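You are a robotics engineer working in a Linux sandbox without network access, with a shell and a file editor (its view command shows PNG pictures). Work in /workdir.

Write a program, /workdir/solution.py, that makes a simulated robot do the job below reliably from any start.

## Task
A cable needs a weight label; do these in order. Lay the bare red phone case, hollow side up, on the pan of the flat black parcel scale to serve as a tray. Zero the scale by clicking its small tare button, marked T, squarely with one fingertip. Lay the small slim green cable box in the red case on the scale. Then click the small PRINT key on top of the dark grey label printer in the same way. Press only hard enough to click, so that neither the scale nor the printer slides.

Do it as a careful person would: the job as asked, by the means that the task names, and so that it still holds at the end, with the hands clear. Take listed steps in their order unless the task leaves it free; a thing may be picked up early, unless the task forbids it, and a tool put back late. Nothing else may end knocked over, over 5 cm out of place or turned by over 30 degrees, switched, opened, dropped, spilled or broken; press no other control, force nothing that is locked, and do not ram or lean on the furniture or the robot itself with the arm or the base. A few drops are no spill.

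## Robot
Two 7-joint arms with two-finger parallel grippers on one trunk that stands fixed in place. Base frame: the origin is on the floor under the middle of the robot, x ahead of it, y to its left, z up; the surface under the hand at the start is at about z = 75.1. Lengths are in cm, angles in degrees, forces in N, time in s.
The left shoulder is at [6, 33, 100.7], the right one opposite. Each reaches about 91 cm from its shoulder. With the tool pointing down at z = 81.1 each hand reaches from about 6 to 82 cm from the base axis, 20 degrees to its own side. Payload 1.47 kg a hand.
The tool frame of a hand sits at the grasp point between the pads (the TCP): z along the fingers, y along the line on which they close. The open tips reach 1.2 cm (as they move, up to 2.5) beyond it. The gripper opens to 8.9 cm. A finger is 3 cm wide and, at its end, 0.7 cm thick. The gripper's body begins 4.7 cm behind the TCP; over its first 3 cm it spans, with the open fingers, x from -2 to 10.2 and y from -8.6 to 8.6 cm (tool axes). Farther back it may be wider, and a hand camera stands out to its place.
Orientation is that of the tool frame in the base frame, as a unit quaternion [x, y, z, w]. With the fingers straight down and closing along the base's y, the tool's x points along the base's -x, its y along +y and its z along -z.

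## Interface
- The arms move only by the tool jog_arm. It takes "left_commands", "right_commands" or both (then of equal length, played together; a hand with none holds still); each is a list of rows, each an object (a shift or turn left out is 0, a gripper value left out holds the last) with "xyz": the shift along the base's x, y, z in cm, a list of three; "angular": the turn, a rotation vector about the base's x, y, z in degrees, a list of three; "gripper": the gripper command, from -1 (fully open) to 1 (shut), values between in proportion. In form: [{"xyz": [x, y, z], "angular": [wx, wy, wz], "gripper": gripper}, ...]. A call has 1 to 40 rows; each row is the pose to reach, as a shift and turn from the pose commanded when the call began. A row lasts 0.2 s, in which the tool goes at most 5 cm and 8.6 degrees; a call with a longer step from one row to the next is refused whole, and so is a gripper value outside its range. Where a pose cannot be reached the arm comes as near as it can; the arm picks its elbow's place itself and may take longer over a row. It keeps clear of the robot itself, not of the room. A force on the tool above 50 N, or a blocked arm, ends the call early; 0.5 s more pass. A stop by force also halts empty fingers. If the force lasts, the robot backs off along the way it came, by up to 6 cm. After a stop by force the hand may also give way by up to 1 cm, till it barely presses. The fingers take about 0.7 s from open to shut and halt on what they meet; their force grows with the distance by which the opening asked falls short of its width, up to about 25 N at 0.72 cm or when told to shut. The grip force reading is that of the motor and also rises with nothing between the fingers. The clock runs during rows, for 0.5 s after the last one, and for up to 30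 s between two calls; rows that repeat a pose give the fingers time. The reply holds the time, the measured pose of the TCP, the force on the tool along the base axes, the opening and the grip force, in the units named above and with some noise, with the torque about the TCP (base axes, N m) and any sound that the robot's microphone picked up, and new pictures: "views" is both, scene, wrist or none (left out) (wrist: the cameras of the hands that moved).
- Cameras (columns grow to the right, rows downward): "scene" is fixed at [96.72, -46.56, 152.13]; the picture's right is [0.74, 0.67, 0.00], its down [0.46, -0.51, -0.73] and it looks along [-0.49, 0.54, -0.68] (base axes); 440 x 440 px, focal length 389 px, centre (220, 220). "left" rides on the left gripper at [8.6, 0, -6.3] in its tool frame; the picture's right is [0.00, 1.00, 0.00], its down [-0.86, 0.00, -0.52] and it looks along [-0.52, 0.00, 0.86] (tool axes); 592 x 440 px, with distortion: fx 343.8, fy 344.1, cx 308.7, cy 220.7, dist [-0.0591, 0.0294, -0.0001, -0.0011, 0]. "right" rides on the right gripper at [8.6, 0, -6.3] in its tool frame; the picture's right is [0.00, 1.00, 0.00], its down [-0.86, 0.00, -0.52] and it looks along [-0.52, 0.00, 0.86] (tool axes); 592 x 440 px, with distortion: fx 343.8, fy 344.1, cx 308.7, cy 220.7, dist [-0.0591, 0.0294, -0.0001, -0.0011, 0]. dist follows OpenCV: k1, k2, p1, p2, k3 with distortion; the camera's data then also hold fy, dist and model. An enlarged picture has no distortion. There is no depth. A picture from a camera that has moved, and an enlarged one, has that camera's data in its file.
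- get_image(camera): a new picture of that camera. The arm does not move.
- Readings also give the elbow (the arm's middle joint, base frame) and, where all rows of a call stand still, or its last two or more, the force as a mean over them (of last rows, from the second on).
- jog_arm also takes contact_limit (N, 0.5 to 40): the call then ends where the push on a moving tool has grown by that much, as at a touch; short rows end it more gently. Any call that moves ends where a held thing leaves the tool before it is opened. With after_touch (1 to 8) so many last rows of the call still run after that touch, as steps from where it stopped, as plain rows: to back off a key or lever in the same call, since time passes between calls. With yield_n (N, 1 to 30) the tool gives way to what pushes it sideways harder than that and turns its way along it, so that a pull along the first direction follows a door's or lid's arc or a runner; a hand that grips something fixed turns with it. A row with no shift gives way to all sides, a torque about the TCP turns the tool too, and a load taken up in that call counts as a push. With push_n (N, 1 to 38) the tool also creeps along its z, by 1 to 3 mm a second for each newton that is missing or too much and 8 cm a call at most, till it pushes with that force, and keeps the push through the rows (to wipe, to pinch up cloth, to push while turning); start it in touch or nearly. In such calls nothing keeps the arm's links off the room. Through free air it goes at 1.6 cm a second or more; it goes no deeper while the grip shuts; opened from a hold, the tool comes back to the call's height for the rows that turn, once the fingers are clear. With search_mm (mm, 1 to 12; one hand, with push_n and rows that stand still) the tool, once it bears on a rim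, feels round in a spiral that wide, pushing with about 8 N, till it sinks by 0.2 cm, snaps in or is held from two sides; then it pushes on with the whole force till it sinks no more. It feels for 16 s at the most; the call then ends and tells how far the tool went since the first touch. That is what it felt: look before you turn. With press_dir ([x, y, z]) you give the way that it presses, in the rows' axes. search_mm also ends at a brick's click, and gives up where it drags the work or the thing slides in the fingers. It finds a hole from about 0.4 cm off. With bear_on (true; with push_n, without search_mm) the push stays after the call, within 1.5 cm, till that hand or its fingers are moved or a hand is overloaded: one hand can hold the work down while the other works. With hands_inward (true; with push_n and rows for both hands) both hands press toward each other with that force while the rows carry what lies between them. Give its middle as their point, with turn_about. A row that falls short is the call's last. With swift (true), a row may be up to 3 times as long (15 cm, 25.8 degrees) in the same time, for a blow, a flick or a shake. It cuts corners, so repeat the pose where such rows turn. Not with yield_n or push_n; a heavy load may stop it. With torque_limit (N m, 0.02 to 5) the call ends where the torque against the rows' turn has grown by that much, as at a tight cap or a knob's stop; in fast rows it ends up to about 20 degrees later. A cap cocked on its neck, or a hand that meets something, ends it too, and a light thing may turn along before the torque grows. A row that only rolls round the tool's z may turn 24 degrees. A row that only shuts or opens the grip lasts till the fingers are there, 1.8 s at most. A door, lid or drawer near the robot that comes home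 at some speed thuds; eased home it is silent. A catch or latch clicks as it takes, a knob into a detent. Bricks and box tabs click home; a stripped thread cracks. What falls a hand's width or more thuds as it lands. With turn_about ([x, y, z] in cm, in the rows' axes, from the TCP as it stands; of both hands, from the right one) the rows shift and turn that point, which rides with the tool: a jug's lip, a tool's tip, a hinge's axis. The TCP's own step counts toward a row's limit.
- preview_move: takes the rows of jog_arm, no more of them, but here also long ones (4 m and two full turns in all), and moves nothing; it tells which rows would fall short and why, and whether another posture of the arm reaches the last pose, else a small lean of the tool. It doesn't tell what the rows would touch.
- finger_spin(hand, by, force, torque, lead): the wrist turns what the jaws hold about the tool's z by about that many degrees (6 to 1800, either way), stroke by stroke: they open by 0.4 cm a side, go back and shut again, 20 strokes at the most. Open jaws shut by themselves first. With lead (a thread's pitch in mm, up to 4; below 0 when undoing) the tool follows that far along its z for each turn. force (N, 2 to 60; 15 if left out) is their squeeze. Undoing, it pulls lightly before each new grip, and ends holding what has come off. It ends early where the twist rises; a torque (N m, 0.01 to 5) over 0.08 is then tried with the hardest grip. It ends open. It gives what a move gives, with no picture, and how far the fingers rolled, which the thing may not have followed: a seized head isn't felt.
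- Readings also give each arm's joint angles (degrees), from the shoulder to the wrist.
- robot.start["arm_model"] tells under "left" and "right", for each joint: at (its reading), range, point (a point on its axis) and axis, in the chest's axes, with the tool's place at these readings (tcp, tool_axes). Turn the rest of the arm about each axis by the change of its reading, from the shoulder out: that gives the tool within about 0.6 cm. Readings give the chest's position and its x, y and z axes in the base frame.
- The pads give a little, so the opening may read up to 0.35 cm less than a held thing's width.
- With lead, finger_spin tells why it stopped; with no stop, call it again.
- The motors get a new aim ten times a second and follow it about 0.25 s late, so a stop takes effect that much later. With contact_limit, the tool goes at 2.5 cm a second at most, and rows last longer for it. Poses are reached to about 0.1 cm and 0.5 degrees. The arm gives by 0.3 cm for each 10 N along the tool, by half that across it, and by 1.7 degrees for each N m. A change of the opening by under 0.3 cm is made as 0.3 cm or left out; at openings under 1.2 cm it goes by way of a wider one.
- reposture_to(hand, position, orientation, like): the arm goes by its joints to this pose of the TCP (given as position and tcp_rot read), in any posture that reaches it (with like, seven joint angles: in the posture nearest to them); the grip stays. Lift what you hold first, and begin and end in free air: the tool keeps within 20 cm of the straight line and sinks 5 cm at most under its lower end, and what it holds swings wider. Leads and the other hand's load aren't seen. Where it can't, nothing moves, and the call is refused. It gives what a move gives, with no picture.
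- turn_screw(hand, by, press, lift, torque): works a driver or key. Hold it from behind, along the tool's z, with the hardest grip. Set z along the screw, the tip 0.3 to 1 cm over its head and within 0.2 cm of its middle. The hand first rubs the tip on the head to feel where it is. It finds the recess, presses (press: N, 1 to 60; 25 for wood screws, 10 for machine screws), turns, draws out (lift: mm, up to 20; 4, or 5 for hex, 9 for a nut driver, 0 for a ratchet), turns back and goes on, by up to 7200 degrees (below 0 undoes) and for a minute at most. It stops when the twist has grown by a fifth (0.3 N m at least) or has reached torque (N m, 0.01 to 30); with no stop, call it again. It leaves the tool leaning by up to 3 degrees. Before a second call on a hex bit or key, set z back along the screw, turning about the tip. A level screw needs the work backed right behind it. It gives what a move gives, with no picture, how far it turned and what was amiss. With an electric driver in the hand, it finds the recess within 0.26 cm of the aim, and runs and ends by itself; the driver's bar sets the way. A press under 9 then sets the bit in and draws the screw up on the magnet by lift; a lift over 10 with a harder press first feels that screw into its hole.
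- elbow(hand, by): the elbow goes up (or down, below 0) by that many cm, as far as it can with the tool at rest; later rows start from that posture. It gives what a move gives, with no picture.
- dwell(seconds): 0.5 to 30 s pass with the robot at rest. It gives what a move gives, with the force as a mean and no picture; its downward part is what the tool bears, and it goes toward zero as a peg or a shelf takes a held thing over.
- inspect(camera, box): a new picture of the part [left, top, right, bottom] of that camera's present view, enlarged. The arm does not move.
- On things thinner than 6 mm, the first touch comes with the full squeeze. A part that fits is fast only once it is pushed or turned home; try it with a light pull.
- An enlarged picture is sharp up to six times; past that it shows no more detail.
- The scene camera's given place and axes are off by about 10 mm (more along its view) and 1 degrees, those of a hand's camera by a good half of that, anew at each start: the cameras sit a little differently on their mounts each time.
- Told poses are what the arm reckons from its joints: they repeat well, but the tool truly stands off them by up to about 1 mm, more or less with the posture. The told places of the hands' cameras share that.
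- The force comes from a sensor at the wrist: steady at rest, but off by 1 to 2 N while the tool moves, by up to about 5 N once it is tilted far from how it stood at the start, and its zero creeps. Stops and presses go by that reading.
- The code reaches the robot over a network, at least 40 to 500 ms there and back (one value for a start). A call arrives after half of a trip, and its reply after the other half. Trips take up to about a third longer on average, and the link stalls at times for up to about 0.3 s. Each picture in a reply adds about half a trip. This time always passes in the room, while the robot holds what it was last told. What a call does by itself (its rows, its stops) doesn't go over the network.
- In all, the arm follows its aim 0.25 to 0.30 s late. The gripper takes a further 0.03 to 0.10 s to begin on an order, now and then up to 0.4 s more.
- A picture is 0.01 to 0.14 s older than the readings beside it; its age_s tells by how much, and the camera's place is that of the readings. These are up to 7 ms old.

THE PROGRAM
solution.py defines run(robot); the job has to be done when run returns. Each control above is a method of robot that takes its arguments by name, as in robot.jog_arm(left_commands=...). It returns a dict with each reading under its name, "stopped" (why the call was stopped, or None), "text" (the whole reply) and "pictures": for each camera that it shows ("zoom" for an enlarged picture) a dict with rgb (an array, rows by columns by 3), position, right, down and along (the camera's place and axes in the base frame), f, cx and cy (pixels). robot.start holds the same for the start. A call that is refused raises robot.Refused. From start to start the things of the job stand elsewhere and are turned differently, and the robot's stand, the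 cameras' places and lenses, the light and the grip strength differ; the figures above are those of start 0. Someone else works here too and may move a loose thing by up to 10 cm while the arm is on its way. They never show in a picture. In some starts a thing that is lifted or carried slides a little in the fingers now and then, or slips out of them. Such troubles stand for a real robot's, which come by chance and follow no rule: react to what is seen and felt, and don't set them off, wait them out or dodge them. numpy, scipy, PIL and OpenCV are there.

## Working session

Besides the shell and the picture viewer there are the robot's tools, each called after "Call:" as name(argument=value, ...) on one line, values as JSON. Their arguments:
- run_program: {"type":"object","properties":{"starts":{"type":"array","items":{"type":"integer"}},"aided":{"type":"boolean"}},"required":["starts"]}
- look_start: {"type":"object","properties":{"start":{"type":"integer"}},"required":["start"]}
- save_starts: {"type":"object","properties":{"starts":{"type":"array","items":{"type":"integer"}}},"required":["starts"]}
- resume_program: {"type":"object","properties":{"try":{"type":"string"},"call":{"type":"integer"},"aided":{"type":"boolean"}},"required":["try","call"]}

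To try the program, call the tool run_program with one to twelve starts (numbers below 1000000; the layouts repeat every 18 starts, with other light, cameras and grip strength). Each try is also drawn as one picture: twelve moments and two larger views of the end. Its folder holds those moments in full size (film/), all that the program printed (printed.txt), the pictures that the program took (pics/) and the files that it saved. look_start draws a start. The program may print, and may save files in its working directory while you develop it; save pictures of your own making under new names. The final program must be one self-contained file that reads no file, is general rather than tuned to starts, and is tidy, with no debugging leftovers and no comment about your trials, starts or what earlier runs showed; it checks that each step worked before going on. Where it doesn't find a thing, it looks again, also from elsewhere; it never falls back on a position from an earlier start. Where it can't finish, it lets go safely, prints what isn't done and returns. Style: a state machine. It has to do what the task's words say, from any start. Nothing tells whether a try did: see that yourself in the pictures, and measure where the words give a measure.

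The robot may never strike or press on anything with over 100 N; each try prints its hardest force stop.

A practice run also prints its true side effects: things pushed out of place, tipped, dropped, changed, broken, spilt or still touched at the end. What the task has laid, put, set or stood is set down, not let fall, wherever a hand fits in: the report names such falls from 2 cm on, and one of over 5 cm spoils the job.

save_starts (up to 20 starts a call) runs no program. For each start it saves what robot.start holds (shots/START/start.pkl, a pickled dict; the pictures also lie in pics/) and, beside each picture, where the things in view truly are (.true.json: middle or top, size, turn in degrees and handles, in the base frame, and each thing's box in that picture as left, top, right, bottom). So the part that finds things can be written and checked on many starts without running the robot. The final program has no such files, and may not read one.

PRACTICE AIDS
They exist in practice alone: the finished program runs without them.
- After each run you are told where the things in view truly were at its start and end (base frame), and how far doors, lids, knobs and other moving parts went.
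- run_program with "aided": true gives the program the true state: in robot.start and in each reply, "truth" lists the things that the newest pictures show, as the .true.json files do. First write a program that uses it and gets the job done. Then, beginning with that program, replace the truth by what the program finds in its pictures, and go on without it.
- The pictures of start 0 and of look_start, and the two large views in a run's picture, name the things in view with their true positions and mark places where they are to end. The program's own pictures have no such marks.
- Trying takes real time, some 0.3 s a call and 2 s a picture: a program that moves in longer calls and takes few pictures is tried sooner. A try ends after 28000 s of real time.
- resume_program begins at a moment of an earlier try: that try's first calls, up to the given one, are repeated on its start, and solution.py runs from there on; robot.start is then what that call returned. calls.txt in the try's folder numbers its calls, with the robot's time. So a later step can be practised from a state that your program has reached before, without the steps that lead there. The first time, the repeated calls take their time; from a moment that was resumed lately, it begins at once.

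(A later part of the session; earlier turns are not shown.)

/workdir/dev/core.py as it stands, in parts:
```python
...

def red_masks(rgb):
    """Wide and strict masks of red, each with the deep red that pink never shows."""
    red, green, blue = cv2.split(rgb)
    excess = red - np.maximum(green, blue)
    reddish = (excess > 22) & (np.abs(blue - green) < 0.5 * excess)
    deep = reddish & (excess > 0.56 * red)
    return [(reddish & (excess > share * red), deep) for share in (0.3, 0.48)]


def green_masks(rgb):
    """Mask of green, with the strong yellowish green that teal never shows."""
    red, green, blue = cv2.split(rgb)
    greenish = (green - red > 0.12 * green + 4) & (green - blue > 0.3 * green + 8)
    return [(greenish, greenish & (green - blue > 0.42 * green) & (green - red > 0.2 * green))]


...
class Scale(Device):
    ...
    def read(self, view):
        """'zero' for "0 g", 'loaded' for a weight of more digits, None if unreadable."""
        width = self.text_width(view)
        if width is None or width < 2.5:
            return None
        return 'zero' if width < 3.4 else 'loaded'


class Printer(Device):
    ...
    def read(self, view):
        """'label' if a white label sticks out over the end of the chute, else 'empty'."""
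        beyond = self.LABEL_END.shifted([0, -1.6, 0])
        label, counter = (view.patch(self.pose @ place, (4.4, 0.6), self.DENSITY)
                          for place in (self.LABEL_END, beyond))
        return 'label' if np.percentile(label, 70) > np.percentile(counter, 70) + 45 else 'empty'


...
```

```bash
        hand = 180 - heading([-fingers[2], fingers[0]]) - shoulder - elbow
        return np.array([-self.side * heading(wrist), shoulder, 0, elbow, 0, hand,
                         self.side * self.roll(pose)])

    def swing_to(self, pose):
        """Go to a pose in free air by the joints; tells whether the arm got there."""
        try:
            self.reply = self.robot.reposture_to(
                hand=self.name, position=pose.at.tolist(), like=self.posture(pose).tolist(),
                orientation=Rotation.from_matrix(pose.axes).as_quat().tolist())
        except self.robot.Refused:
            return False
        return np.linalg.norm(self.pose.at - pose.at) < 1.0

    def rows(self, goals, step):
        """Rows for jog_arm that lead straight from one goal to the next."""
        start, last, rows = self.pose, self.pose, []
        for goal in goals:
            shift = goal.at - last.at
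            spin = Rotation.from_matrix(goal.axes @ last.axes.T).as_rotvec(degrees=True)
            count = int(min(30, 1 + max(np.linalg.norm(shift) / step, np.linalg.norm(spin) / 6)))
            for share in np.arange(1, count + 1) / count:
                turned = Rotation.from_matrix(rotation(share * spin) @ last.axes @ start.axes.T)
                rows.append({'xyz': (last.at + share * shift - start.at).tolist(),
                             'angular': turned.as_rotvec(degrees=True).tolist()})
            last = goal
        return rows

    def can_follow(self, goals):
        rows = self.rows(goals, 4.0)
        rows = rows[::-(1 + len(rows) // 40)][::-1]
        return 'fall short' not in self.robot.preview_move(**{self.name + '_commands': rows})['text']

    def jog(self, rows, **options):
        self.reply = self.robot.jog_arm(**{self.name + '_commands': rows}, **options)

    def move_to(self, goal, step=2.5):
        self.jog(self.rows([goal], step))
        if np.linalg.norm(self.pose.at - goal.at) > 0.8:
            raise Setback(f'the {self.name} hand stopped short ({self.reply["stopped"]})')

    def feel_to(self, goal, step, force):
        """Go slowly toward goal; tells whether a touch ended the move."""
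        self.jog(self.rows([goal], step), contact_limit=force)
        return self.reply['stopped'] is not None

    def tap(self, depth, force):
        """Push straight down up to force and back off at once; tells whether it clicked."""
        back = [{'xyz': [0, 0, rise]} for rise in (0.5, 1.0)]
        self.jog(self.rows([self.pose.raised(-depth)], 0.07) + back,
                 contact_limit=force, after_touch=len(back))
        return 'click' in str(self.reply.get('heard', ''))

    def set_opening(self, opening):
        self.asked_opening = min(opening, FULL_OPENING)
        self.jog([{'gripper': 1 - 2 * self.asked_opening / FULL_OPENING}] * 3)

    def rise_to(self, height):
        pose = self.pose
        if pose.at[2] < height - 0.5:
            clear = pose.raised(min(2.5, height - pose.at[2]))
            self.jog(self.rows([clear, self.within_reach(pose.raised(height - pose.at[2]))], 2.0))

    def look(self):
        self.jog([{'xyz': [0, 0, 0]}], views='wrist')
        return View(self.reply['pictures'][self.name], self)


class Grasp(NamedTuple):
    arm: Arm
    thing: Thing
    hold: Pose      # the tool in the thing's frame
    goal: Pose      # where the thing is to lie


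def grasps(arms, thing, goal):
    """Ways to take a thing across its width and bring it to goal, the easiest first."""
    pose, width = thing.seen.pose, thing.seen.size[1]
    options = []
    for arm, flip, end, pitch in itertools.product(arms, (0, 180), (0, 180), (0, 10, -10, 20, -20)):
        axes = turn('z', flip) @ turn('y', pitch) @ FINGERS_DOWN
        tips = thing.tip_gap + FINGER_WIDTH / 2 * abs(np.sin(np.radians(pitch)))
        hold = Pose(tips * UP - tip_reach(width) * axes[:, 2], axes)
        lying = Pose(goal.at, goal.axes @ turn('z', end))
        take, leave = pose @ hold, lying @ hold
        rolls = np.array([arm.roll(take), arm.roll(leave)])
        far = max(arm.stretch(take.raised(5)), arm.stretch(leave.raised(3)))
        near = min(arm.stretch(take), arm.stretch(leave))
        if far < MAX_STRETCH and np.abs(rolls).max() < MAX_ROLL and np.ptp(rolls) < 120:
            cost = (20 * abs(pitch) + 100 * max(0, MIN_STRETCH - near) + 5 * far
                    + np.ptp(rolls) + 0.5 * np.abs(rolls).max())
            options.append((cost, Grasp(arm, thing, hold, lying)))
    return [grasp for _, grasp in sorted(options, key=lambda option: option[0])]


def presses(arms, device):
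    """Ways to set one fingertip on a device's key, the most upright first: (arm, opening, pose).

    The outer finger of the open hand presses while the idle one hangs clear
    beside the device.  Where there is no room for that, the hand is shut and
    leans, so that only its lower finger touches.
    """
    key = device.pose
    for lean, arm in itertools.product(range(0, 70, 2), arms):
        rolls = (90,) if lean else (90, 60, 120, 30, 150, 0, -30, -60, -90, -120, -150)
        for opening, roll in itertools.product((FULL_OPENING, 8, 7, 6.5, 6, 5.5, 0), rolls):
            axes, reach = arm.attitude(key.at, lean, roll), tip_reach(opening)
            fingertip = [0, opening / 2 + 0.2 if opening else -0.45, reach]
            pose = Pose(key.at - axes @ fingertip, axes)
            if arm.stretch(pose.raised(1)) > MAX_STRETCH:
                continue
            idle = corners(np.linspace(-0.5, 0.5, 5) * FINGER_WIDTH,
                           (-opening / 2, -opening / 2 - FINGER_THICKNESS), (reach,))
            idle = key.local(pose.raised(-device.KEY_TRAVEL).point(idle))
            room = min(np.linalg.norm(idle - np.clip(idle, *block), axis=1).min() for block in device.bulk)
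            if room > 0.8 if opening else lean >= 20:
                yield arm, opening, pose


# ---------------------------------------------------------------- the job

class State(Enum):
    SURVEY = auto()
    TAKE_CASE = auto()
    LAY_CASE = auto()
    CHECK_CASE = auto()
    PRESS_TARE = auto()
    CHECK_TARE = auto()
    TAKE_BOX = auto()
    LAY_BOX = auto()
    CHECK_BOX = auto()
    PUT_BOX_BACK = auto()
    PRESS_PRINT = auto()
    CHECK_PRINT = auto()
    DONE = auto()


class Job:
    """The state machine: each state is the method of its name, which returns the next state."""

    STEPS = ('lay the red case on the scale', 'zero the scale',
             'lay the cable box in the case', 'print the label')
    AFTER_SETBACK = {State.LAY_CASE: State.TAKE_CASE, State.LAY_BOX: State.TAKE_BOX,
                     State.PRESS_TARE: State.CHECK_TARE, State.PRESS_PRINT: State.CHECK_PRINT}
    MAX_VISITS = 9
    KEY_FORCES = (2.5, 4, 6, 9, 13, 19, 27, 36)
    LOOKS = ((31, 0, 27), (52, 0, 27), (25, 70, 28), (25, -70, 28), (5, 0, 30), (62, 0, 30), (40, 0, 38))
    SQUEEZE = 0.35        # opening asked, below a held thing's width
    CARRY_HEIGHT = 4.0    # of a carried thing over the counter
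    FREE_HEIGHT = 12.0    # of the TCP over the counter, for moves by the joints

    def __init__(self, robot):
        self.robot = robot
        self.arms = [Arm(robot, 'right'), Arm(robot, 'left')]
        self.arm = self.arms[1]
        self.case = Thing('red case', [(16.4, 8.0, 1.1)], 1.1, red_masks, 0.9, 0.25)
        self.box = Thing('cable box', [(9.8, 3.0, 1.8), (9.8, 1.8, 3.0)], 0.05, green_masks, 1.6, 0.5)
        self.scale, self.printer = Scale(), Printer()
        self.counter = NOMINAL_COUNTER
        self.grasp = None
        self.box_home = None
        self.taps = Counter()
        self.steps_done = 0

    def run(self):
        state, visits = State.SURVEY, Counter()
        while state is not State.DONE and visits[state] < self.MAX_VISITS:
            visits[state] += 1
            try:
                state = getattr(self, state.name.lower())()
            except (Setback, self.robot.Refused) as trouble:
                print(f'{state.name}: {trouble}')
                self.let_go()
                state = self.AFTER_SETBACK.get(state, state)
        self.park(self.arm)
        left = self.STEPS[self.steps_done:]
        print('Not done: ' + '; '.join(left) if left else 'Done: the cable is weighed and its label printed.')

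    # States

    def survey(self):
        views, heights = [], []
        for arm in self.arms:
            own = list(self.views_from(arm, [arm.own_side(*place) for place in SURVEY_VIEWS]))
            arm.mount, height = calibrate(own)
            views += own
            heights.append(height)
        self.counter = np.mean(heights)
        for thing in self.case, self.box:
            found = filter(None, (thing.find(view, self.counter) for view in views))
            thing.seen = max(found, key=lambda seen: seen.visible + seen.overlap, default=None)
        for device, view in itertools.product((self.scale, self.printer), views):
            device.pose = device.find(view, self.counter) or device.pose
        if self.scale.pose is None:
            self.read(self.scale)
        return State.TAKE_CASE

    def take_case(self):
        self.steps_done = 0
        self.take(self.case, self.pan())
        return State.LAY_CASE

    def lay_case(self):
        self.lay()
        return State.CHECK_CASE

    def check_case(self):
        _, view = self.read(self.scale)
        self.locate(self.case, view)
        if not self.case_on_pan():
            return State.TAKE_CASE
        self.steps_done = 1
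        return State.PRESS_TARE

    def press_tare(self):
        self.press(self.scale)
        return State.CHECK_TARE

    def check_tare(self):
        reading, view = self.read(self.scale)
        self.locate(self.case, view)
        if not self.case_on_pan():
            return State.TAKE_CASE
        if reading != 'zero' or not self.taps[self.scale]:
            return State.PRESS_TARE
        self.steps_done, self.taps[self.scale] = 2, 0
        return State.TAKE_BOX

    def take_box(self):
        self.steps_done = 2
        self.take(self.box, self.case_floor())
        return State.LAY_BOX

    def lay_box(self):
        self.lay()
        return State.CHECK_BOX

    def check_box(self):
        reading, view = self.read(self.scale)
        self.locate(self.case, view)
        self.locate(self.box, view)
        if not self.case_on_pan():
            return State.PUT_BOX_BACK
        if not self.box_in_case():
            return State.TAKE_BOX
        if reading != 'loaded':
            return State.PUT_BOX_BACK
        self.steps_done = 3
        return State.CHECK_PRINT

    def put_box_back(self):
        self.steps_done = 0
        self.take(self.box, self.box_home)
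        self.lay()
        return State.CHECK_CASE

    def press_print(self):
        self.press(self.printer)
        return State.CHECK_PRINT

    def check_print(self):
        reading, _ = self.read(self.printer)
        if reading != 'label' or not self.taps[self.printer]:
            return State.PRESS_PRINT
        self.steps_done = 4
        return State.DONE

    # Where things belong

    def pan(self):
        return self.scale.pose @ Scale.PAN

    def case_floor(self):
        case = self.case.seen.pose.levelled()
        return case.raised(self.pan().at[2] + 0.2 - case.at[2])

    def case_on_pan(self):
        case = self.pan().inverse() @ self.case.seen.pose
        return (np.linalg.norm(case.at[:2]) < 2.0 and abs(case.at[2]) < 0.9
                and abs(case.axes[1, 0]) < 0.3 and case.tilt < 10)

    def box_in_case(self):
        box = self.box.seen
        inside = self.case_floor().local(box.pose.point(self.box.shape(box.size)))
        room = np.array(self.case.seen.size[:2]) / 2 - 0.3
        return np.all(np.abs(inside[:, :2]) < room) and inside[:, 2].min() < 0.8

    # Looking

    def park(self, arm):
        arm.rise_to(self.counter + self.FREE_HEIGHT)
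        arm.swing_to(arm.own_side(31, 58, 110, 0, 0))

    def swing(self, arm, pose):
        """Bring an arm to a pose in free air, with the other arm out of its way."""
        if arm is not self.arm:
            self.park(self.arm)
            self.arm = arm
        arm.rise_to(self.counter + self.FREE_HEIGHT)
        return arm.swing_to(pose)

    def views_from(self, arm, poses):
        for pose in poses:
            if MIN_STRETCH + 3 < arm.stretch(pose) < MAX_STRETCH and self.swing(arm, pose):
                if arm.opening < FULL_OPENING - 0.3:
                    arm.set_opening(FULL_OPENING)
                yield arm.look()

    def views_of(self, point):
        """Fresh views: of the point from several sides if there is one, then of the whole counter."""
        if point is not None:
            arm = min(self.arms, key=lambda arm: arm.distance(point))
            if self.arm.distance(point) < 70:
                arm = self.arm
            yield from self.views_from(arm, [arm.aimed_at(point, *look) for look in self.LOOKS])
        for arm in sorted(self.arms, key=lambda arm: arm is not self.arm):
            yield from self.views_from(arm, [arm.own_side(*place) for place in SEARCH_VIEWS])

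    def locate(self, thing, view=None):
        """Find the whole of a thing as it lies now: in the given view, or else in new ones."""
        seen = view and thing.find(view, self.counter)
        for _ in range(4):
            if seen:
                thing.seen = seen
                if seen.visible > 0.85:
                    return
            views = self.views_of(thing.seen and thing.seen.pose.at)
            seen = next(filter(None, (thing.find(view, self.counter) for view in views)), None)
            if not seen:
                break
        raise Setback(f'the {thing.name} was not found')

    def read(self, device):
        """Find a device as it stands now and read it: (reading, the view it was read in)."""
        for _ in range(3):
            focus = device.pose and device.pose.point(device.FOCUS)
            for view in self.views_of(focus):
                pose = device.find(view, self.counter)
                if pose:
                    device.pose = pose
                    if focus is None or np.linalg.norm(pose.point(device.FOCUS) - focus) > 4:
                        break
                    reading = device.read(view)
                    if reading:
                        return reading, view
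            else:
                break
        raise Setback(f'the {device.name} was not found or could not be read')

    # Handling

    def take(self, thing, goal):
        """Grip a thing across its width, in a way that lets the same hand lay it at goal."""
        self.locate(thing)
        thing.seen = thing.seen._replace(pose=self.resting(thing.seen.pose))
        grasp = self.hover(thing, goal)
        arm, hold, size = grasp.arm, grasp.hold, thing.seen.size
        for height in 4.5, 2.0:
            self.refine(thing, arm.look())
            arm.move_to((thing.seen.pose @ hold).shifted(height * thing.seen.pose.axes[:, 2]))
        if size[1] + thing.spare < FULL_OPENING:
            arm.move_to(arm.pose.raised(1.0))
            arm.set_opening(size[1] + thing.spare)
        tool = thing.seen.pose @ hold
        if arm.feel_to(tool, 0.2, 3.0) and arm.pose.at[2] > tool.at[2] + 0.3 * size[2]:
            raise Setback(f'the fingers met something on their way round the {thing.name}')
        arm.set_opening(size[1] - self.SQUEEZE)
        self.grasp = grasp
        if not arm.holding:
            raise Setback(f'the fingers missed the {thing.name}')
        if thing is self.box and self.box_home is None:
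            self.box_home = thing.seen.pose

    def resting(self, pose):
        """A measured pose without the slight tilt and height that are only noise."""
        if pose.tilt > 5:
            return pose
        above = pose.at[2] - self.counter
        return pose.levelled().raised(-above if above < 0.5 else 0)

    def hover(self, thing, goal):
        """Bring a hand over the thing for the first grasp that the arm can carry through."""
        for grasp in grasps(self.arms, thing, goal)[:8]:
            arm, take, leave = grasp.arm, thing.seen.pose @ grasp.hold, grasp.goal @ grasp.hold
            if (self.swing(arm, arm.within_reach(take.raised(self.FREE_HEIGHT)))
                    and arm.can_follow([take, take.raised(4), leave.raised(2), leave])):
                if arm.opening < FULL_OPENING - 0.3:
                    arm.set_opening(FULL_OPENING)
                return grasp
        raise Setback(f'no hand can bring the {thing.name} to its place')

    def refine(self, thing, view):
        """Sharpen a thing's pose with a closer view, unless it has been moved meanwhile."""
        before = thing.seen
        seen = thing.find(view, self.counter, (before.pose, before.size))
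        ends = [[before.size[0] / 2, 0, 0], [-before.size[0] / 2, 0, 0]]
        if not seen or np.abs(seen.pose.point(ends) - before.pose.point(ends))[:, :2].max() > 0.6:
            thing.seen = thing.find(view, self.counter) or before
            raise Setback(f'the {thing.name} is not where it was')
        outlines = before.outlines + seen.outlines
        pose = thing.fit(outlines, seen.pose, seen.size)
        thing.seen = seen._replace(pose=self.resting(pose), outlines=outlines)

    def lay(self):
        """Carry the held thing low over the counter to its goal and set it down there."""
        arm, thing, _, goal = self.grasp
        start = thing.seen.pose.levelled()
        height = max(self.counter + self.CARRY_HEIGHT, start.at[2] + 1.5)
        for place, step in (start, 1.2), (goal, 2.5):
            arm.move_to(place.raised(height - place.at[2]) @ self.grasp.hold, step)
            self.check_hold()
        arm.move_to(goal.raised(1.2) @ self.grasp.hold, 1.0)
        self.let_go()

    def check_hold(self):
        """Make sure that the thing is still held, and see how it sits in the fingers now."""
        arm, thing, hold, _ = self.grasp
        view = arm.look()
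        if not arm.holding:
            raise Setback(f'the {thing.name} slipped out of the fingers')
        seen = thing.find(view, self.counter, (arm.pose @ hold.inverse(), thing.seen.size))
        if seen:
            slip = hold @ arm.pose.inverse() @ seen.pose
            pitch = np.degrees(np.arcsin(slip.axes[0, 2]))
            if np.linalg.norm(slip.at) > 0.4 or abs(pitch) > 4:
                slip = Pose(slip.at * [1, 0, 1], turn('y', pitch))
                self.grasp = self.grasp._replace(hold=slip.inverse() @ hold)

    def let_go(self):
        """Lower whatever is held till it bears, open the fingers and lift the hand clear."""
        if self.grasp:
            arm, thing, hold, _ = self.grasp
            self.grasp = None
            while arm.holding:
                drop = (arm.pose @ hold.inverse()).at[2] - self.counter
                if drop < -0.2 or arm.feel_to(arm.pose.raised(-min(3.0, drop + 0.5)), 0.1, 2.0):
                    break
            thing.seen = thing.seen._replace(pose=arm.pose @ hold.inverse())
            arm.set_opening(thing.seen.size[1] + thing.spare)
        self.arm.rise_to(self.counter + self.FREE_HEIGHT)

    def press(self, device):
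        """Click a device's key with one fingertip, a little harder each time it did not take."""
        arms = sorted(self.arms, key=lambda arm: arm is not self.arm)
        for arm, opening, pose in itertools.islice(presses(arms, device), 12):
            above = arm.within_reach(pose.raised(self.FREE_HEIGHT))
            if self.swing(arm, above) and arm.can_follow([pose.raised(1), pose.raised(-0.5)]):
                break
        else:
            raise Setback(f'no fingertip reaches the key of the {device.name}')
        arm.set_opening(opening)
        arm.move_to(arm.within_reach(pose.raised(3)))
        arm.move_to(pose.raised(0.7), 0.6)
        force = self.KEY_FORCES[min(self.taps[device], len(self.KEY_FORCES) - 1)]
        self.taps[device] += 1
        if not arm.tap(1.4 + 0.05 * force, force):
            print(f'no click from the {device.name} at {force} N')
        arm.move_to(above)


def run(robot):
    Job(robot).run()
E
cat > dev/wrap.py <<'E'


# ---- development wrapper
import pickle as _pk, time as _tm
np.set_printoptions(precision=2,suppress=True,linewidth=200)
class _Log:
    def __init__(s,r): s.r=r; s.start=r.start; s.Refused=r.Refused; s.log=[('start',{},r.start)]; s.txt=open('trace.txt','w')
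    def say(s,*a): print(*a,file=s.txt,flush=True)
    def __getattr__(s,n):
        def f(**k):
            try: l=getattr(s.r,n)(**k)
            except s.r.Refused as e:
                s.say('   REFUSED',n,e); s.log.append((n,k,str(e))); raise
            s.log.append((n,k,l))
            h=k.get('hand') or ('left' if 'left_commands' in k else 'right')
            if n=='preview_move': s.say('   %d preview'%(len(s.log)-1),l['text'][:200])
            elif h+'_position' in l:
                s.say('   %d'%(len(s.log)-1),n[:3],h[0],'t',l['t'],l[h+'_position'],[round(v) for v in l[h+'_joint angles']],'F',l[h+'_wrist_force'],'w',l[h+'_gripper_width'],l[h+'_gripper_force'],'PIC' if l.get('pictures') else '','CL' if 'contact_limit' in k else '',(l['stopped'] or '')[:110],{a:b for a,b in l.items() if a not in s.start and 'allow' not in a and 'mean' not in a and 'stopped' not in a} or '')
            return l
        return f
def _P(p): return None if p is None else '%s yaw %.1f tilt %.1f'%(p.at,heading(p.axes[:,0]),p.tilt)
def run(robot):
    L=_Log(robot); job=Job(L); t0=_tm.time()
    def hook(o,n,show):
        g=getattr(o,n)
        def f(*a,**k):
            try: r=g(*a,**k)
            except Setback as e:
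                if n.upper() in State.__members__: L.say('SETBACK',n,e)
                raise
            L.say(show(r)); return r
        setattr(o,n,f)
    for s in State:
        if s is not State.DONE: hook(job,s.name.lower(),lambda r,s=s:'STATE %s -> %s'%(s.name,r.name))
    hook(job,'survey',lambda r:'SURVEYED counter %.2f'%job.counter)
    hook(job,'refine',lambda r:' refined case %s | box %s'%(_P(job.case.seen and job.case.seen.pose),_P(job.box.seen and job.box.seen.pose)))
    hook(job,'check_hold',lambda r:' hold %s'%_P(job.grasp.hold))
    for t in job.case,job.box: hook(t,'find',lambda r,t=t:' find %s %s'%(t.name,r and '%s %s ov %.2f vis %.2f'%(_P(r.pose),r.size,r.overlap,r.visible)))
    for t in job.scale,job.printer:
        hook(t,'find',lambda r,t=t:' find %s %s'%(t.name,_P(r))); hook(t,'read',lambda r,t=t:' read %s %s'%(t.name,r))
    try: job.run()
    finally:
        L.say('real',_tm.time()-t0)
        _pk.dump({'log':L.log,'mount':{a.name:tuple(a.mount) for a in job.arms},'counter':job.counter},open('log.pkl','wb'))
E
cat > dev/t1.py <<'E'
from core import *
import pickle,time
np.set_printoptions(precision=2,suppress=True,linewidth=200)
class Rb: pass
L=pickle.load(open('runs/003_start1/log.pkl','rb'))
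rb=Rb(); rb.start=L[0][1]
arms={h:Arm(rb,h) for h in('left','right')}
V=[]
for t,l in L[1:]:
    for h in arms:
        if h in l['pictures']:
            arms[h].reply=l; V.append((t,h,View(l['pictures'][h],arms[h])))
for h in arms:
    arms[h].mount,z=calibrate([v for t,hh,v in V if t=='cal' and hh==h]); print(h,arms[h].mount.at,z)
job=Job(rb)
def P(p): return None if p is None else '%s yaw %.1f tilt %.1f'%(p.at,heading(p.axes[:,0]),p.tilt)
for t,h,v in V:
    t0=time.time(); out=[]
    for th in job.case,job.box:
        s=th.find(v,z)
        if s: out.append('%s %s %s ov %.2f vis %.2f'%(th.name[:3],P(s.pose),s.size[1],s.overlap,s.visible))
    for d in job.scale,job.printer:
        d.pose=d.find(v,z)
        if d.pose: out.append('%s %s %s'%(d.name,P(d.pose)[:-9],d.read(v)))
    print(t,h[0],'%.1fs'%(time.time()-t0),' | '.join(out))
E
python3 dev/t1.py
```

```text
left [ 0.08  0.29 -0.49] 74.1656410500371
right [ 0.   -0.18 -0.11] 74.06622929227203
cal r 0.1s scale [ 33.22 -14.22  76.12] yaw -92.6 zero
cal r 0.1s red [29.43 15.09 74.16] yaw 63.6 tilt 3.3 8.0 ov 0.98 vis 1.00 | cab [33.56 33.29 74.64] yaw 170.6 tilt 0.3 3.0 ov 0.96 vis 0.67
cal r 0.1s 
cal r 0.1s red [29.27 15.84 73.72] yaw 65.0 tilt 1.5 8.0 ov 0.98 vis 0.46 | cab [33.41 34.07 73.86] yaw 169.0 tilt 0.8 3.0 ov 0.94 vis 0.60 | scale [ 33.22 -14.17  76.12] yaw -92.5 zero | printer [83.28  5.61 82.52] yaw -92.8 empty
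cal r 0.0s 
cal l 0.1s red [29.19 15.28 73.82] yaw 63.3 tilt 2.1 8.0 ov 0.99 vis 1.00
cal l 0.1s red [29.44 15.05 74.56] yaw 63.8 tilt 1.3 8.0 ov 0.97 vis 1.00 | cab [33.61 33.33 74.78] yaw 170.4 tilt 0.5 3.0 ov 0.96 vis 0.56 | scale [ 33.22 -14.22  76.12] yaw -92.0 zero
cal l 0.1s printer [83.25  5.75 82.52] yaw -92.2 empty
cal l 0.1s red [29.18 15.   73.81] yaw 63.9 tilt 0.3 8.0 ov 0.98 vis 1.00 | cab [33.49 33.79 74.35] yaw 171.1 tilt 2.3 3.0 ov 0.97 vis 0.67
cal l 0.1s cab [33.3  33.81 73.67] yaw 171.0 tilt 3.1 3.0 ov 0.88 vis 1.00
lookA l 0.1s red [29.32 15.16 73.9 ] yaw 63.5 tilt 1.1 8.0 ov 0.98 vis 1.00 | cab [33.27 33.45 74.33] yaw 170.9 tilt 1.5 3.0 ov 0.97 vis 1.00
lookB l 0.1s red [29.31 15.16 73.99] yaw 63.5 tilt 0.5 8.0 ov 0.99 vis 1.00
down l 0.1s red [29.34 15.18 74.08] yaw 63.6 tilt 0.4 8.0 ov 0.99 vis 0.99
held l 0.1s red [29.39 15.14 77.12] yaw 63.6 tilt 0.0 8.0 ov 0.99 vis 0.96
over l 0.1s red [43.8  -9.19 77.07] yaw 87.9 tilt 1.6 8.0 ov 0.99 vis 0.97
placed l 0.1s red [43.71 -9.03 75.54] yaw 87.9 tilt 1.2 8.0 ov 0.98 vis 1.00 | scale [ 33.13 -14.14  76.12] yaw -92.2 loaded
placed l 0.1s red [43.71 -9.03 75.49] yaw 88.0 tilt 1.3 8.0 ov 0.97 vis 1.00 | scale [ 33.15 -14.16  76.12] yaw -92.2 loaded
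overT l 0.1s 
tared l 0.1s red [44.62 -8.66 74.86] yaw 87.8 tilt 0.5 8.0 ov 0.99 vis 0.66
lookA l 0.0s cab [33.32 33.8  73.96] yaw 171.0 tilt 2.9 3.0 ov 0.91 vis 1.00
lookB l 0.0s cab [33.4  33.82 74.07] yaw 171.0 tilt 1.4 3.0 ov 0.95 vis 1.00
down l 0.0s cab [33.43 33.82 74.18] yaw 171.0 tilt 1.0 3.0 ov 0.98 vis 1.00
held l 0.0s cab [35.38 33.47 79.93] yaw 171.4 tilt 25.3 1.8 ov 0.97 vis 0.70
over l 0.2s cab [ 43.71 -10.96  79.67] yaw 88.1 tilt 24.9 1.8 ov 0.96 vis 0.74
placed l 0.1s red [43.71 -9.06 75.48] yaw 87.9 tilt 1.4 8.0 ov 0.98 vis 1.00 | cab [43.8  -8.91 75.31] yaw 88.1 tilt 1.7 3.0 ov 0.96 vis 1.00 | scale [ 33.15 -14.15  76.12] yaw -92.1 loaded
placed l 0.1s red [43.72 -9.05 75.52] yaw 87.9 tilt 1.4 8.0 ov 0.98 vis 1.00 | cab [43.86 -8.91 75.34] yaw 88.2 tilt 1.6 3.0 ov 0.97 vis 1.00 | scale [ 33.16 -14.14  76.12] yaw -92.1 loaded
pr0 l 0.1s printer [83.23  5.72 82.52] yaw -92.2 empty
pr1 l 0.1s printer [83.23  5.76 82.52] yaw -92.0 empty
pr2 l 0.0s printer [83.33  5.78 82.52] yaw -92.9 empty
pr3 l 0.1s printer [83.27  5.79 82.52] yaw -91.9 empty
pr4 l 0.1s printer [83.27  5.73 82.52] yaw -92.6 empty
pr5 l 0.0s printer [83.26  5.73 82.52] yaw -91.9 label
printed l 0.1s printer [83.22  5.71 82.52] yaw -92.1 label
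printed2 l 0.1s printer [83.24  5.74 82.52] yaw -92.1 label
```

```bash
cd /workdir; python3 - <<'E'
s=open('dev/core.py').read()
s=s.replace('''def red_masks(rgb):''','''def without_fringe(strength):
    """Mask that leaves out the blurred fringe round a patch of colour."""
    return strength > 0.45 * cv2.dilate(strength, np.ones((7, 7)))


def red_masks(rgb):''')
s=s.replace("reddish = (excess > 22) & (np.abs(blue - green) < 0.5 * excess)","reddish = (excess > 22) & (np.abs(blue - green) < 0.5 * excess) & without_fringe(excess)")
s=s.replace("greenish = (green - red > 0.12 * green + 4) & (green - blue > 0.3 * green + 8)","greenish = ((green - red > 0.12 * green + 4) & (green - blue > 0.3 * green + 8)\n                & without_fringe(green - blue))")
open('dev/core.py','w').write(s)
E
python3 dev/t1.py | cut -c1-130 | sed -n '4p;8,15p;18p;22,24p;27p'; cat dev/core.py dev/wrap.py > solution.py
```

```text
cal r 0.1s red [29.36 15.12 74.12] yaw 63.1 tilt 2.6 8.0 ov 0.99 vis 1.00 | cab [33.44 34.1  73.79] yaw 169.9 tilt 1.4 3.0 ov 0.99
cal l 0.1s red [29.18 15.31 73.93] yaw 63.5 tilt 2.0 8.0 ov 0.99 vis 1.00 | cab [33.23 34.25 73.2 ] yaw 174.4 tilt 4.0 1.8 ov 0.89
cal l 0.1s red [29.31 15.11 74.22] yaw 63.8 tilt 3.0 8.0 ov 0.99 vis 1.00 | cab [33.31 34.06 73.75] yaw 170.5 tilt 0.3 3.0 ov 0.99
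cal l 0.1s printer [83.25  5.75 82.52] yaw -92.2 empty
cal l 0.1s red [29.16 14.97 73.83] yaw 63.8 tilt 0.7 8.0 ov 0.99 vis 1.00 | cab [33.28 33.79 73.88] yaw 171.0 tilt 0.3 3.0 ov 0.97
cal l 0.1s cab [33.28 33.76 73.72] yaw 171.1 tilt 0.9 3.0 ov 0.96 vis 1.00
lookA l 0.1s red [29.33 15.17 73.95] yaw 63.6 tilt 0.2 8.0 ov 0.99 vis 1.00 | cab [33.32 33.68 74.19] yaw 170.7 tilt 2.9 3.0 ov 0.
lookB l 0.1s red [29.32 15.18 73.98] yaw 63.6 tilt 0.2 8.0 ov 0.99 vis 1.00
down l 0.0s red [29.35 15.2  74.03] yaw 63.6 tilt 0.1 8.0 ov 0.99 vis 0.99
placed l 0.1s red [43.71 -9.03 75.55] yaw 87.9 tilt 1.2 8.0 ov 0.98 vis 1.00 | scale [ 33.13 -14.14  76.12] yaw -92.2 loaded
lookA l 0.0s cab [33.22 33.81 73.69] yaw 171.0 tilt 0.7 3.0 ov 0.97 vis 1.00
lookB l 0.0s cab [33.35 33.84 73.97] yaw 171.0 tilt 0.3 3.0 ov 0.98 vis 1.00
down l 0.0s cab [33.38 33.83 74.1 ] yaw 171.0 tilt 0.3 3.0 ov 0.99 vis 1.00
placed l 0.1s red [43.71 -9.07 75.51] yaw 87.8 tilt 1.5 8.0 ov 0.98 vis 1.00 | cab [43.8  -8.93 75.35] yaw 88.1 tilt 1.6 3.0 ov 0.
```

Call:
run_program(starts=[0,4,14])

```text
start 0: the program ran to its end; ended at 170 s after 104 calls; force stops 0; side effects: none; picture: runs/005_start0/film.png
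truly, at the start (base frame, cm): bare phone case middle [33.0, 12.7, 75.6], turned -147.0 degrees; parcel scale pan top [48.4, -11.5, 76.9], turned -96.0 degrees; parcel scale tare button middle [37.4, -15.8, 77.0], slid to -0.0 (shut 0.0, open 0.2); cable box middle [47.2, 13.3, 76.0], turned -18.0 degrees; red phone case top [33.0, 12.7, 75.3], turned -147.0 degrees; print key middle [88.8, 0.3, 83.3], slid to -0.0 (shut 0.0, open 0.2); parcel scale middle [46.6, -11.3, 76.0], turned -96.0 degrees; screen glass middle [59.1, -25.8, 76.1], turned -96.0 degrees; customer phone middle [59.1, -25.8, 75.5], turned -96.0 degrees; sponge middle [56.6, -38.6, 76.7]; packed phone case middle [63.6, 3.4, 75.7], turned -96.0 degrees; empty yellow-topped sleeve middle [64.7, 16.3, 75.2]; bare phone case middle [63.7, 29.0, 75.6], turned -92.0 degrees; bare phone case middle [64.7, 38.5, 75.6], turned -98.0 degrees
truly, at the end (base frame, cm): bare phone case middle [48.3, -11.4, 77.4], turned 174.0 degrees; parcel scale pan top [48.4, -11.5, 76.9], turned -96.0 degrees; parcel scale tare button middle [37.4, -15.8, 77.0], slid to -0.0 (shut 0.0, open 0.2); cable box middle [48.6, -11.6, 78.0], turned -6.0 degrees; red phone case top [48.3, -11.4, 77.1], turned 174.0 degrees; print key middle [88.8, 0.3, 83.3], slid to -0.0 (shut 0.0, open 0.2)
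truly, parts that move: parcel scale tare button slides from 0 (shut) to 2 (open) mm: -0 at the start, -0 to -0 on the way, -0 at the end; print key slides from 0 (shut) to 2 (open) mm: -0 at the start, -0 to -0 on the way, -0 at the end; curing lamp start key slides from 0 (shut) to 2 (open) mm: -0 at the start, -0 to -0 on the way, -0 at the end; curing lamp drawer slides from 0 (shut) to 175 (open) mm: 0 at the start, 0 to 0 on the way, 0 at the end; label printer lid turns from 0 (shut) to 105 (open) degrees: -0 at the start, -0 to -0 on the way, -0 at the end; sealer time dial turns from -45 (shut) to 45 (open) degrees: -45 at the start, -45 to -45 on the way, -45 at the end
Done: the cable is weighed and its label printed.

start 4: the program ran to its end; ended at 171 s after 106 calls; force stops 0; side effects: none; picture: runs/005_start4/film.png
truly, at the start (base frame, cm): bare phone case middle [27.4, 15.9, 75.3], turned -16.0 degrees; parcel scale pan top [46.9, -3.2, 76.5], turned -86.0 degrees; cable box middle [27.1, 32.1, 75.6], turned -14.0 degrees; red phone case top [27.4, 15.9, 74.9], turned -16.0 degrees; print key middle [84.5, 15.7, 82.9], slid to -0.0 (shut 0.0, open 0.2); screen glass middle [59.9, -15.3, 75.7], turned -86.0 degrees; parcel scale middle [45.1, -3.3, 75.6], turned -86.0 degrees; customer phone middle [59.9, -15.3, 75.2], turned -86.0 degrees; packed phone case middle [59.1, 14.2, 75.3], turned -86.0 degrees; curing lamp start key middle [82.6, -2.9, 80.9], slid to -0.0 (shut 0.0, open 0.2); sponge middle [59.9, -28.4, 76.3]; empty yellow-topped sleeve middle [57.9, 27.1, 74.8]; bare phone case middle [54.6, 39.4, 75.3], turned -82.0 degrees; curing lamp drawer middle [85.4, 0.5, 76.0], slid to 0.0 (shut 0.0, open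 17.5); curing lamp middle [88.9, 0.7, 77.8], turned -86.0 degrees; bare phone case middle [53.9, 48.9, 75.3], turned -88.0 degrees
truly, at the end (base frame, cm): bare phone case middle [46.6, -2.9, 77.1], turned 4.0 degrees; parcel scale pan top [46.9, -3.2, 76.5], turned -86.0 degrees; parcel scale tare button middle [36.9, -9.4, 76.6], slid to -0.0 (shut 0.0, open 0.2); cable box middle [46.7, -2.9, 77.6], turned 4.0 degrees; red phone case top [46.6, -2.9, 76.7], turned 4.0 degrees; print key middle [84.5, 15.7, 82.9], slid to -0.0 (shut 0.0, open 0.2); bare phone case middle [53.9, 48.9, 75.3], turned -88.0 degrees
truly, parts that move: print key slides from 0 (shut) to 2 (open) mm: -0 at the start, -0 to -0 on the way, -0 at the end; curing lamp start key slides from 0 (shut) to 2 (open) mm: -0 at the start, -0 to -0 on the way, -0 at the end; curing lamp drawer slides from 0 (shut) to 175 (open) mm: 0 at the start, 0 to 0 on the way, 0 at the end; parcel scale tare button slides from 0 (shut) to 2 (open) mm: -0 at the start, -0 to -0 on the way, -0 at the end; label printer lid turns from 0 (shut) to 105 (open) degrees: -0 at the start, -0 to -0 on the way, -0 at the end; sealer time dial turns from -45 (shut) to 45 (open) degrees: -45 at the start, -45 to -45 on the way, -45 at the end; sealer arm turns from -20 (shut) to 0 (open) degrees: -20 at the start, -20 to -20 on the way, -20 at the end
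LAY_CASE: the red case slipped out of the fingers
Done: the cable is weighed and its label printed.

start 14: the program ran to its end; ended at 223 s after 128 calls; force stops 0; side effects: none; picture: runs/005_start14/film.png
truly, at the start (base frame, cm): bare phone case middle [34.4, -5.3, 75.0], turned 172.0 degrees; parcel scale pan top [46.8, -23.7, 76.3], turned -89.0 degrees; parcel scale tare button middle [36.6, -29.4, 76.4], slid to -0.0 (shut 0.0, open 0.2); cable box middle [23.6, 15.0, 75.4], turned -3.0 degrees; red phone case top [34.4, -5.3, 74.7], turned 172.0 degrees; print key middle [85.4, -6.7, 82.7], slid to -0.0 (shut 0.0, open 0.2); empty yellow-topped sleeve middle [59.4, 6.0, 74.6]; bare phone case middle [56.7, 18.5, 75.0], turned -85.0 degrees; packed phone case middle [59.9, -6.9, 75.1], turned -89.0 degrees; parcel scale middle [45.0, -23.8, 75.4], turned -89.0 degrees; bare phone case middle [56.5, 28.0, 75.0], turned -91.0 degrees; screen glass middle [59.3, -36.5, 75.5], turned -89.0 degrees; customer phone middle [59.3, -36.5, 74.9], turned -89.0 degrees; sealer time dial middle [67.6, 30.7, 77.9], turned to -45.0 degrees (shut -45.0, open 45.0); sponge middle [58.6, -49.5, 76.1]
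truly, at the end (base frame, cm): bare phone case middle [46.8, -23.6, 76.8], turned -179.0 degrees; parcel scale pan top [46.8, -23.7, 76.3], turned -89.0 degrees; parcel scale tare button middle [36.6, -29.4, 76.4], slid to -0.0 (shut 0.0, open 0.2); cable box middle [46.9, -23.6, 77.4], turned 1.0 degrees; red phone case top [46.8, -23.6, 76.5], turned -179.0 degrees; print key middle [85.4, -6.7, 82.7], slid to -0.0 (shut 0.0, open 0.2); sponge middle [58.6, -49.5, 76.1]
truly, parts that move: parcel scale tare button slides from 0 (shut) to 2 (open) mm: -0 at the start, -0 to -0 on the way, -0 at the end; print key slides from 0 (shut) to 2 (open) mm: -0 at the start, -0 to -0 on the way, -0 at the end; sealer time dial turns from -45 (shut) to 45 (open) degrees: -45 at the start, -45 to -45 on the way, -45 at the end; curing lamp start key slides from 0 (shut) to 2 (open) mm: -0 at the start, -0 to -0 on the way, -0 at the end; label printer lid turns from 0 (shut) to 105 (open) degrees: -0 at the start, -0 to -0 on the way, -0 at the end; curing lamp drawer slides from 0 (shut) to 175 (open) mm: 0 at the start, 0 to 0 on the way, 0 at the end; sealer arm turns from -20 (shut) to 0 (open) degrees: -20 at the start, -20 to -20 on the way, -20 at the end
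no click from the printer at 2.5 N
Done: the cable is weighed and its label printed.
```

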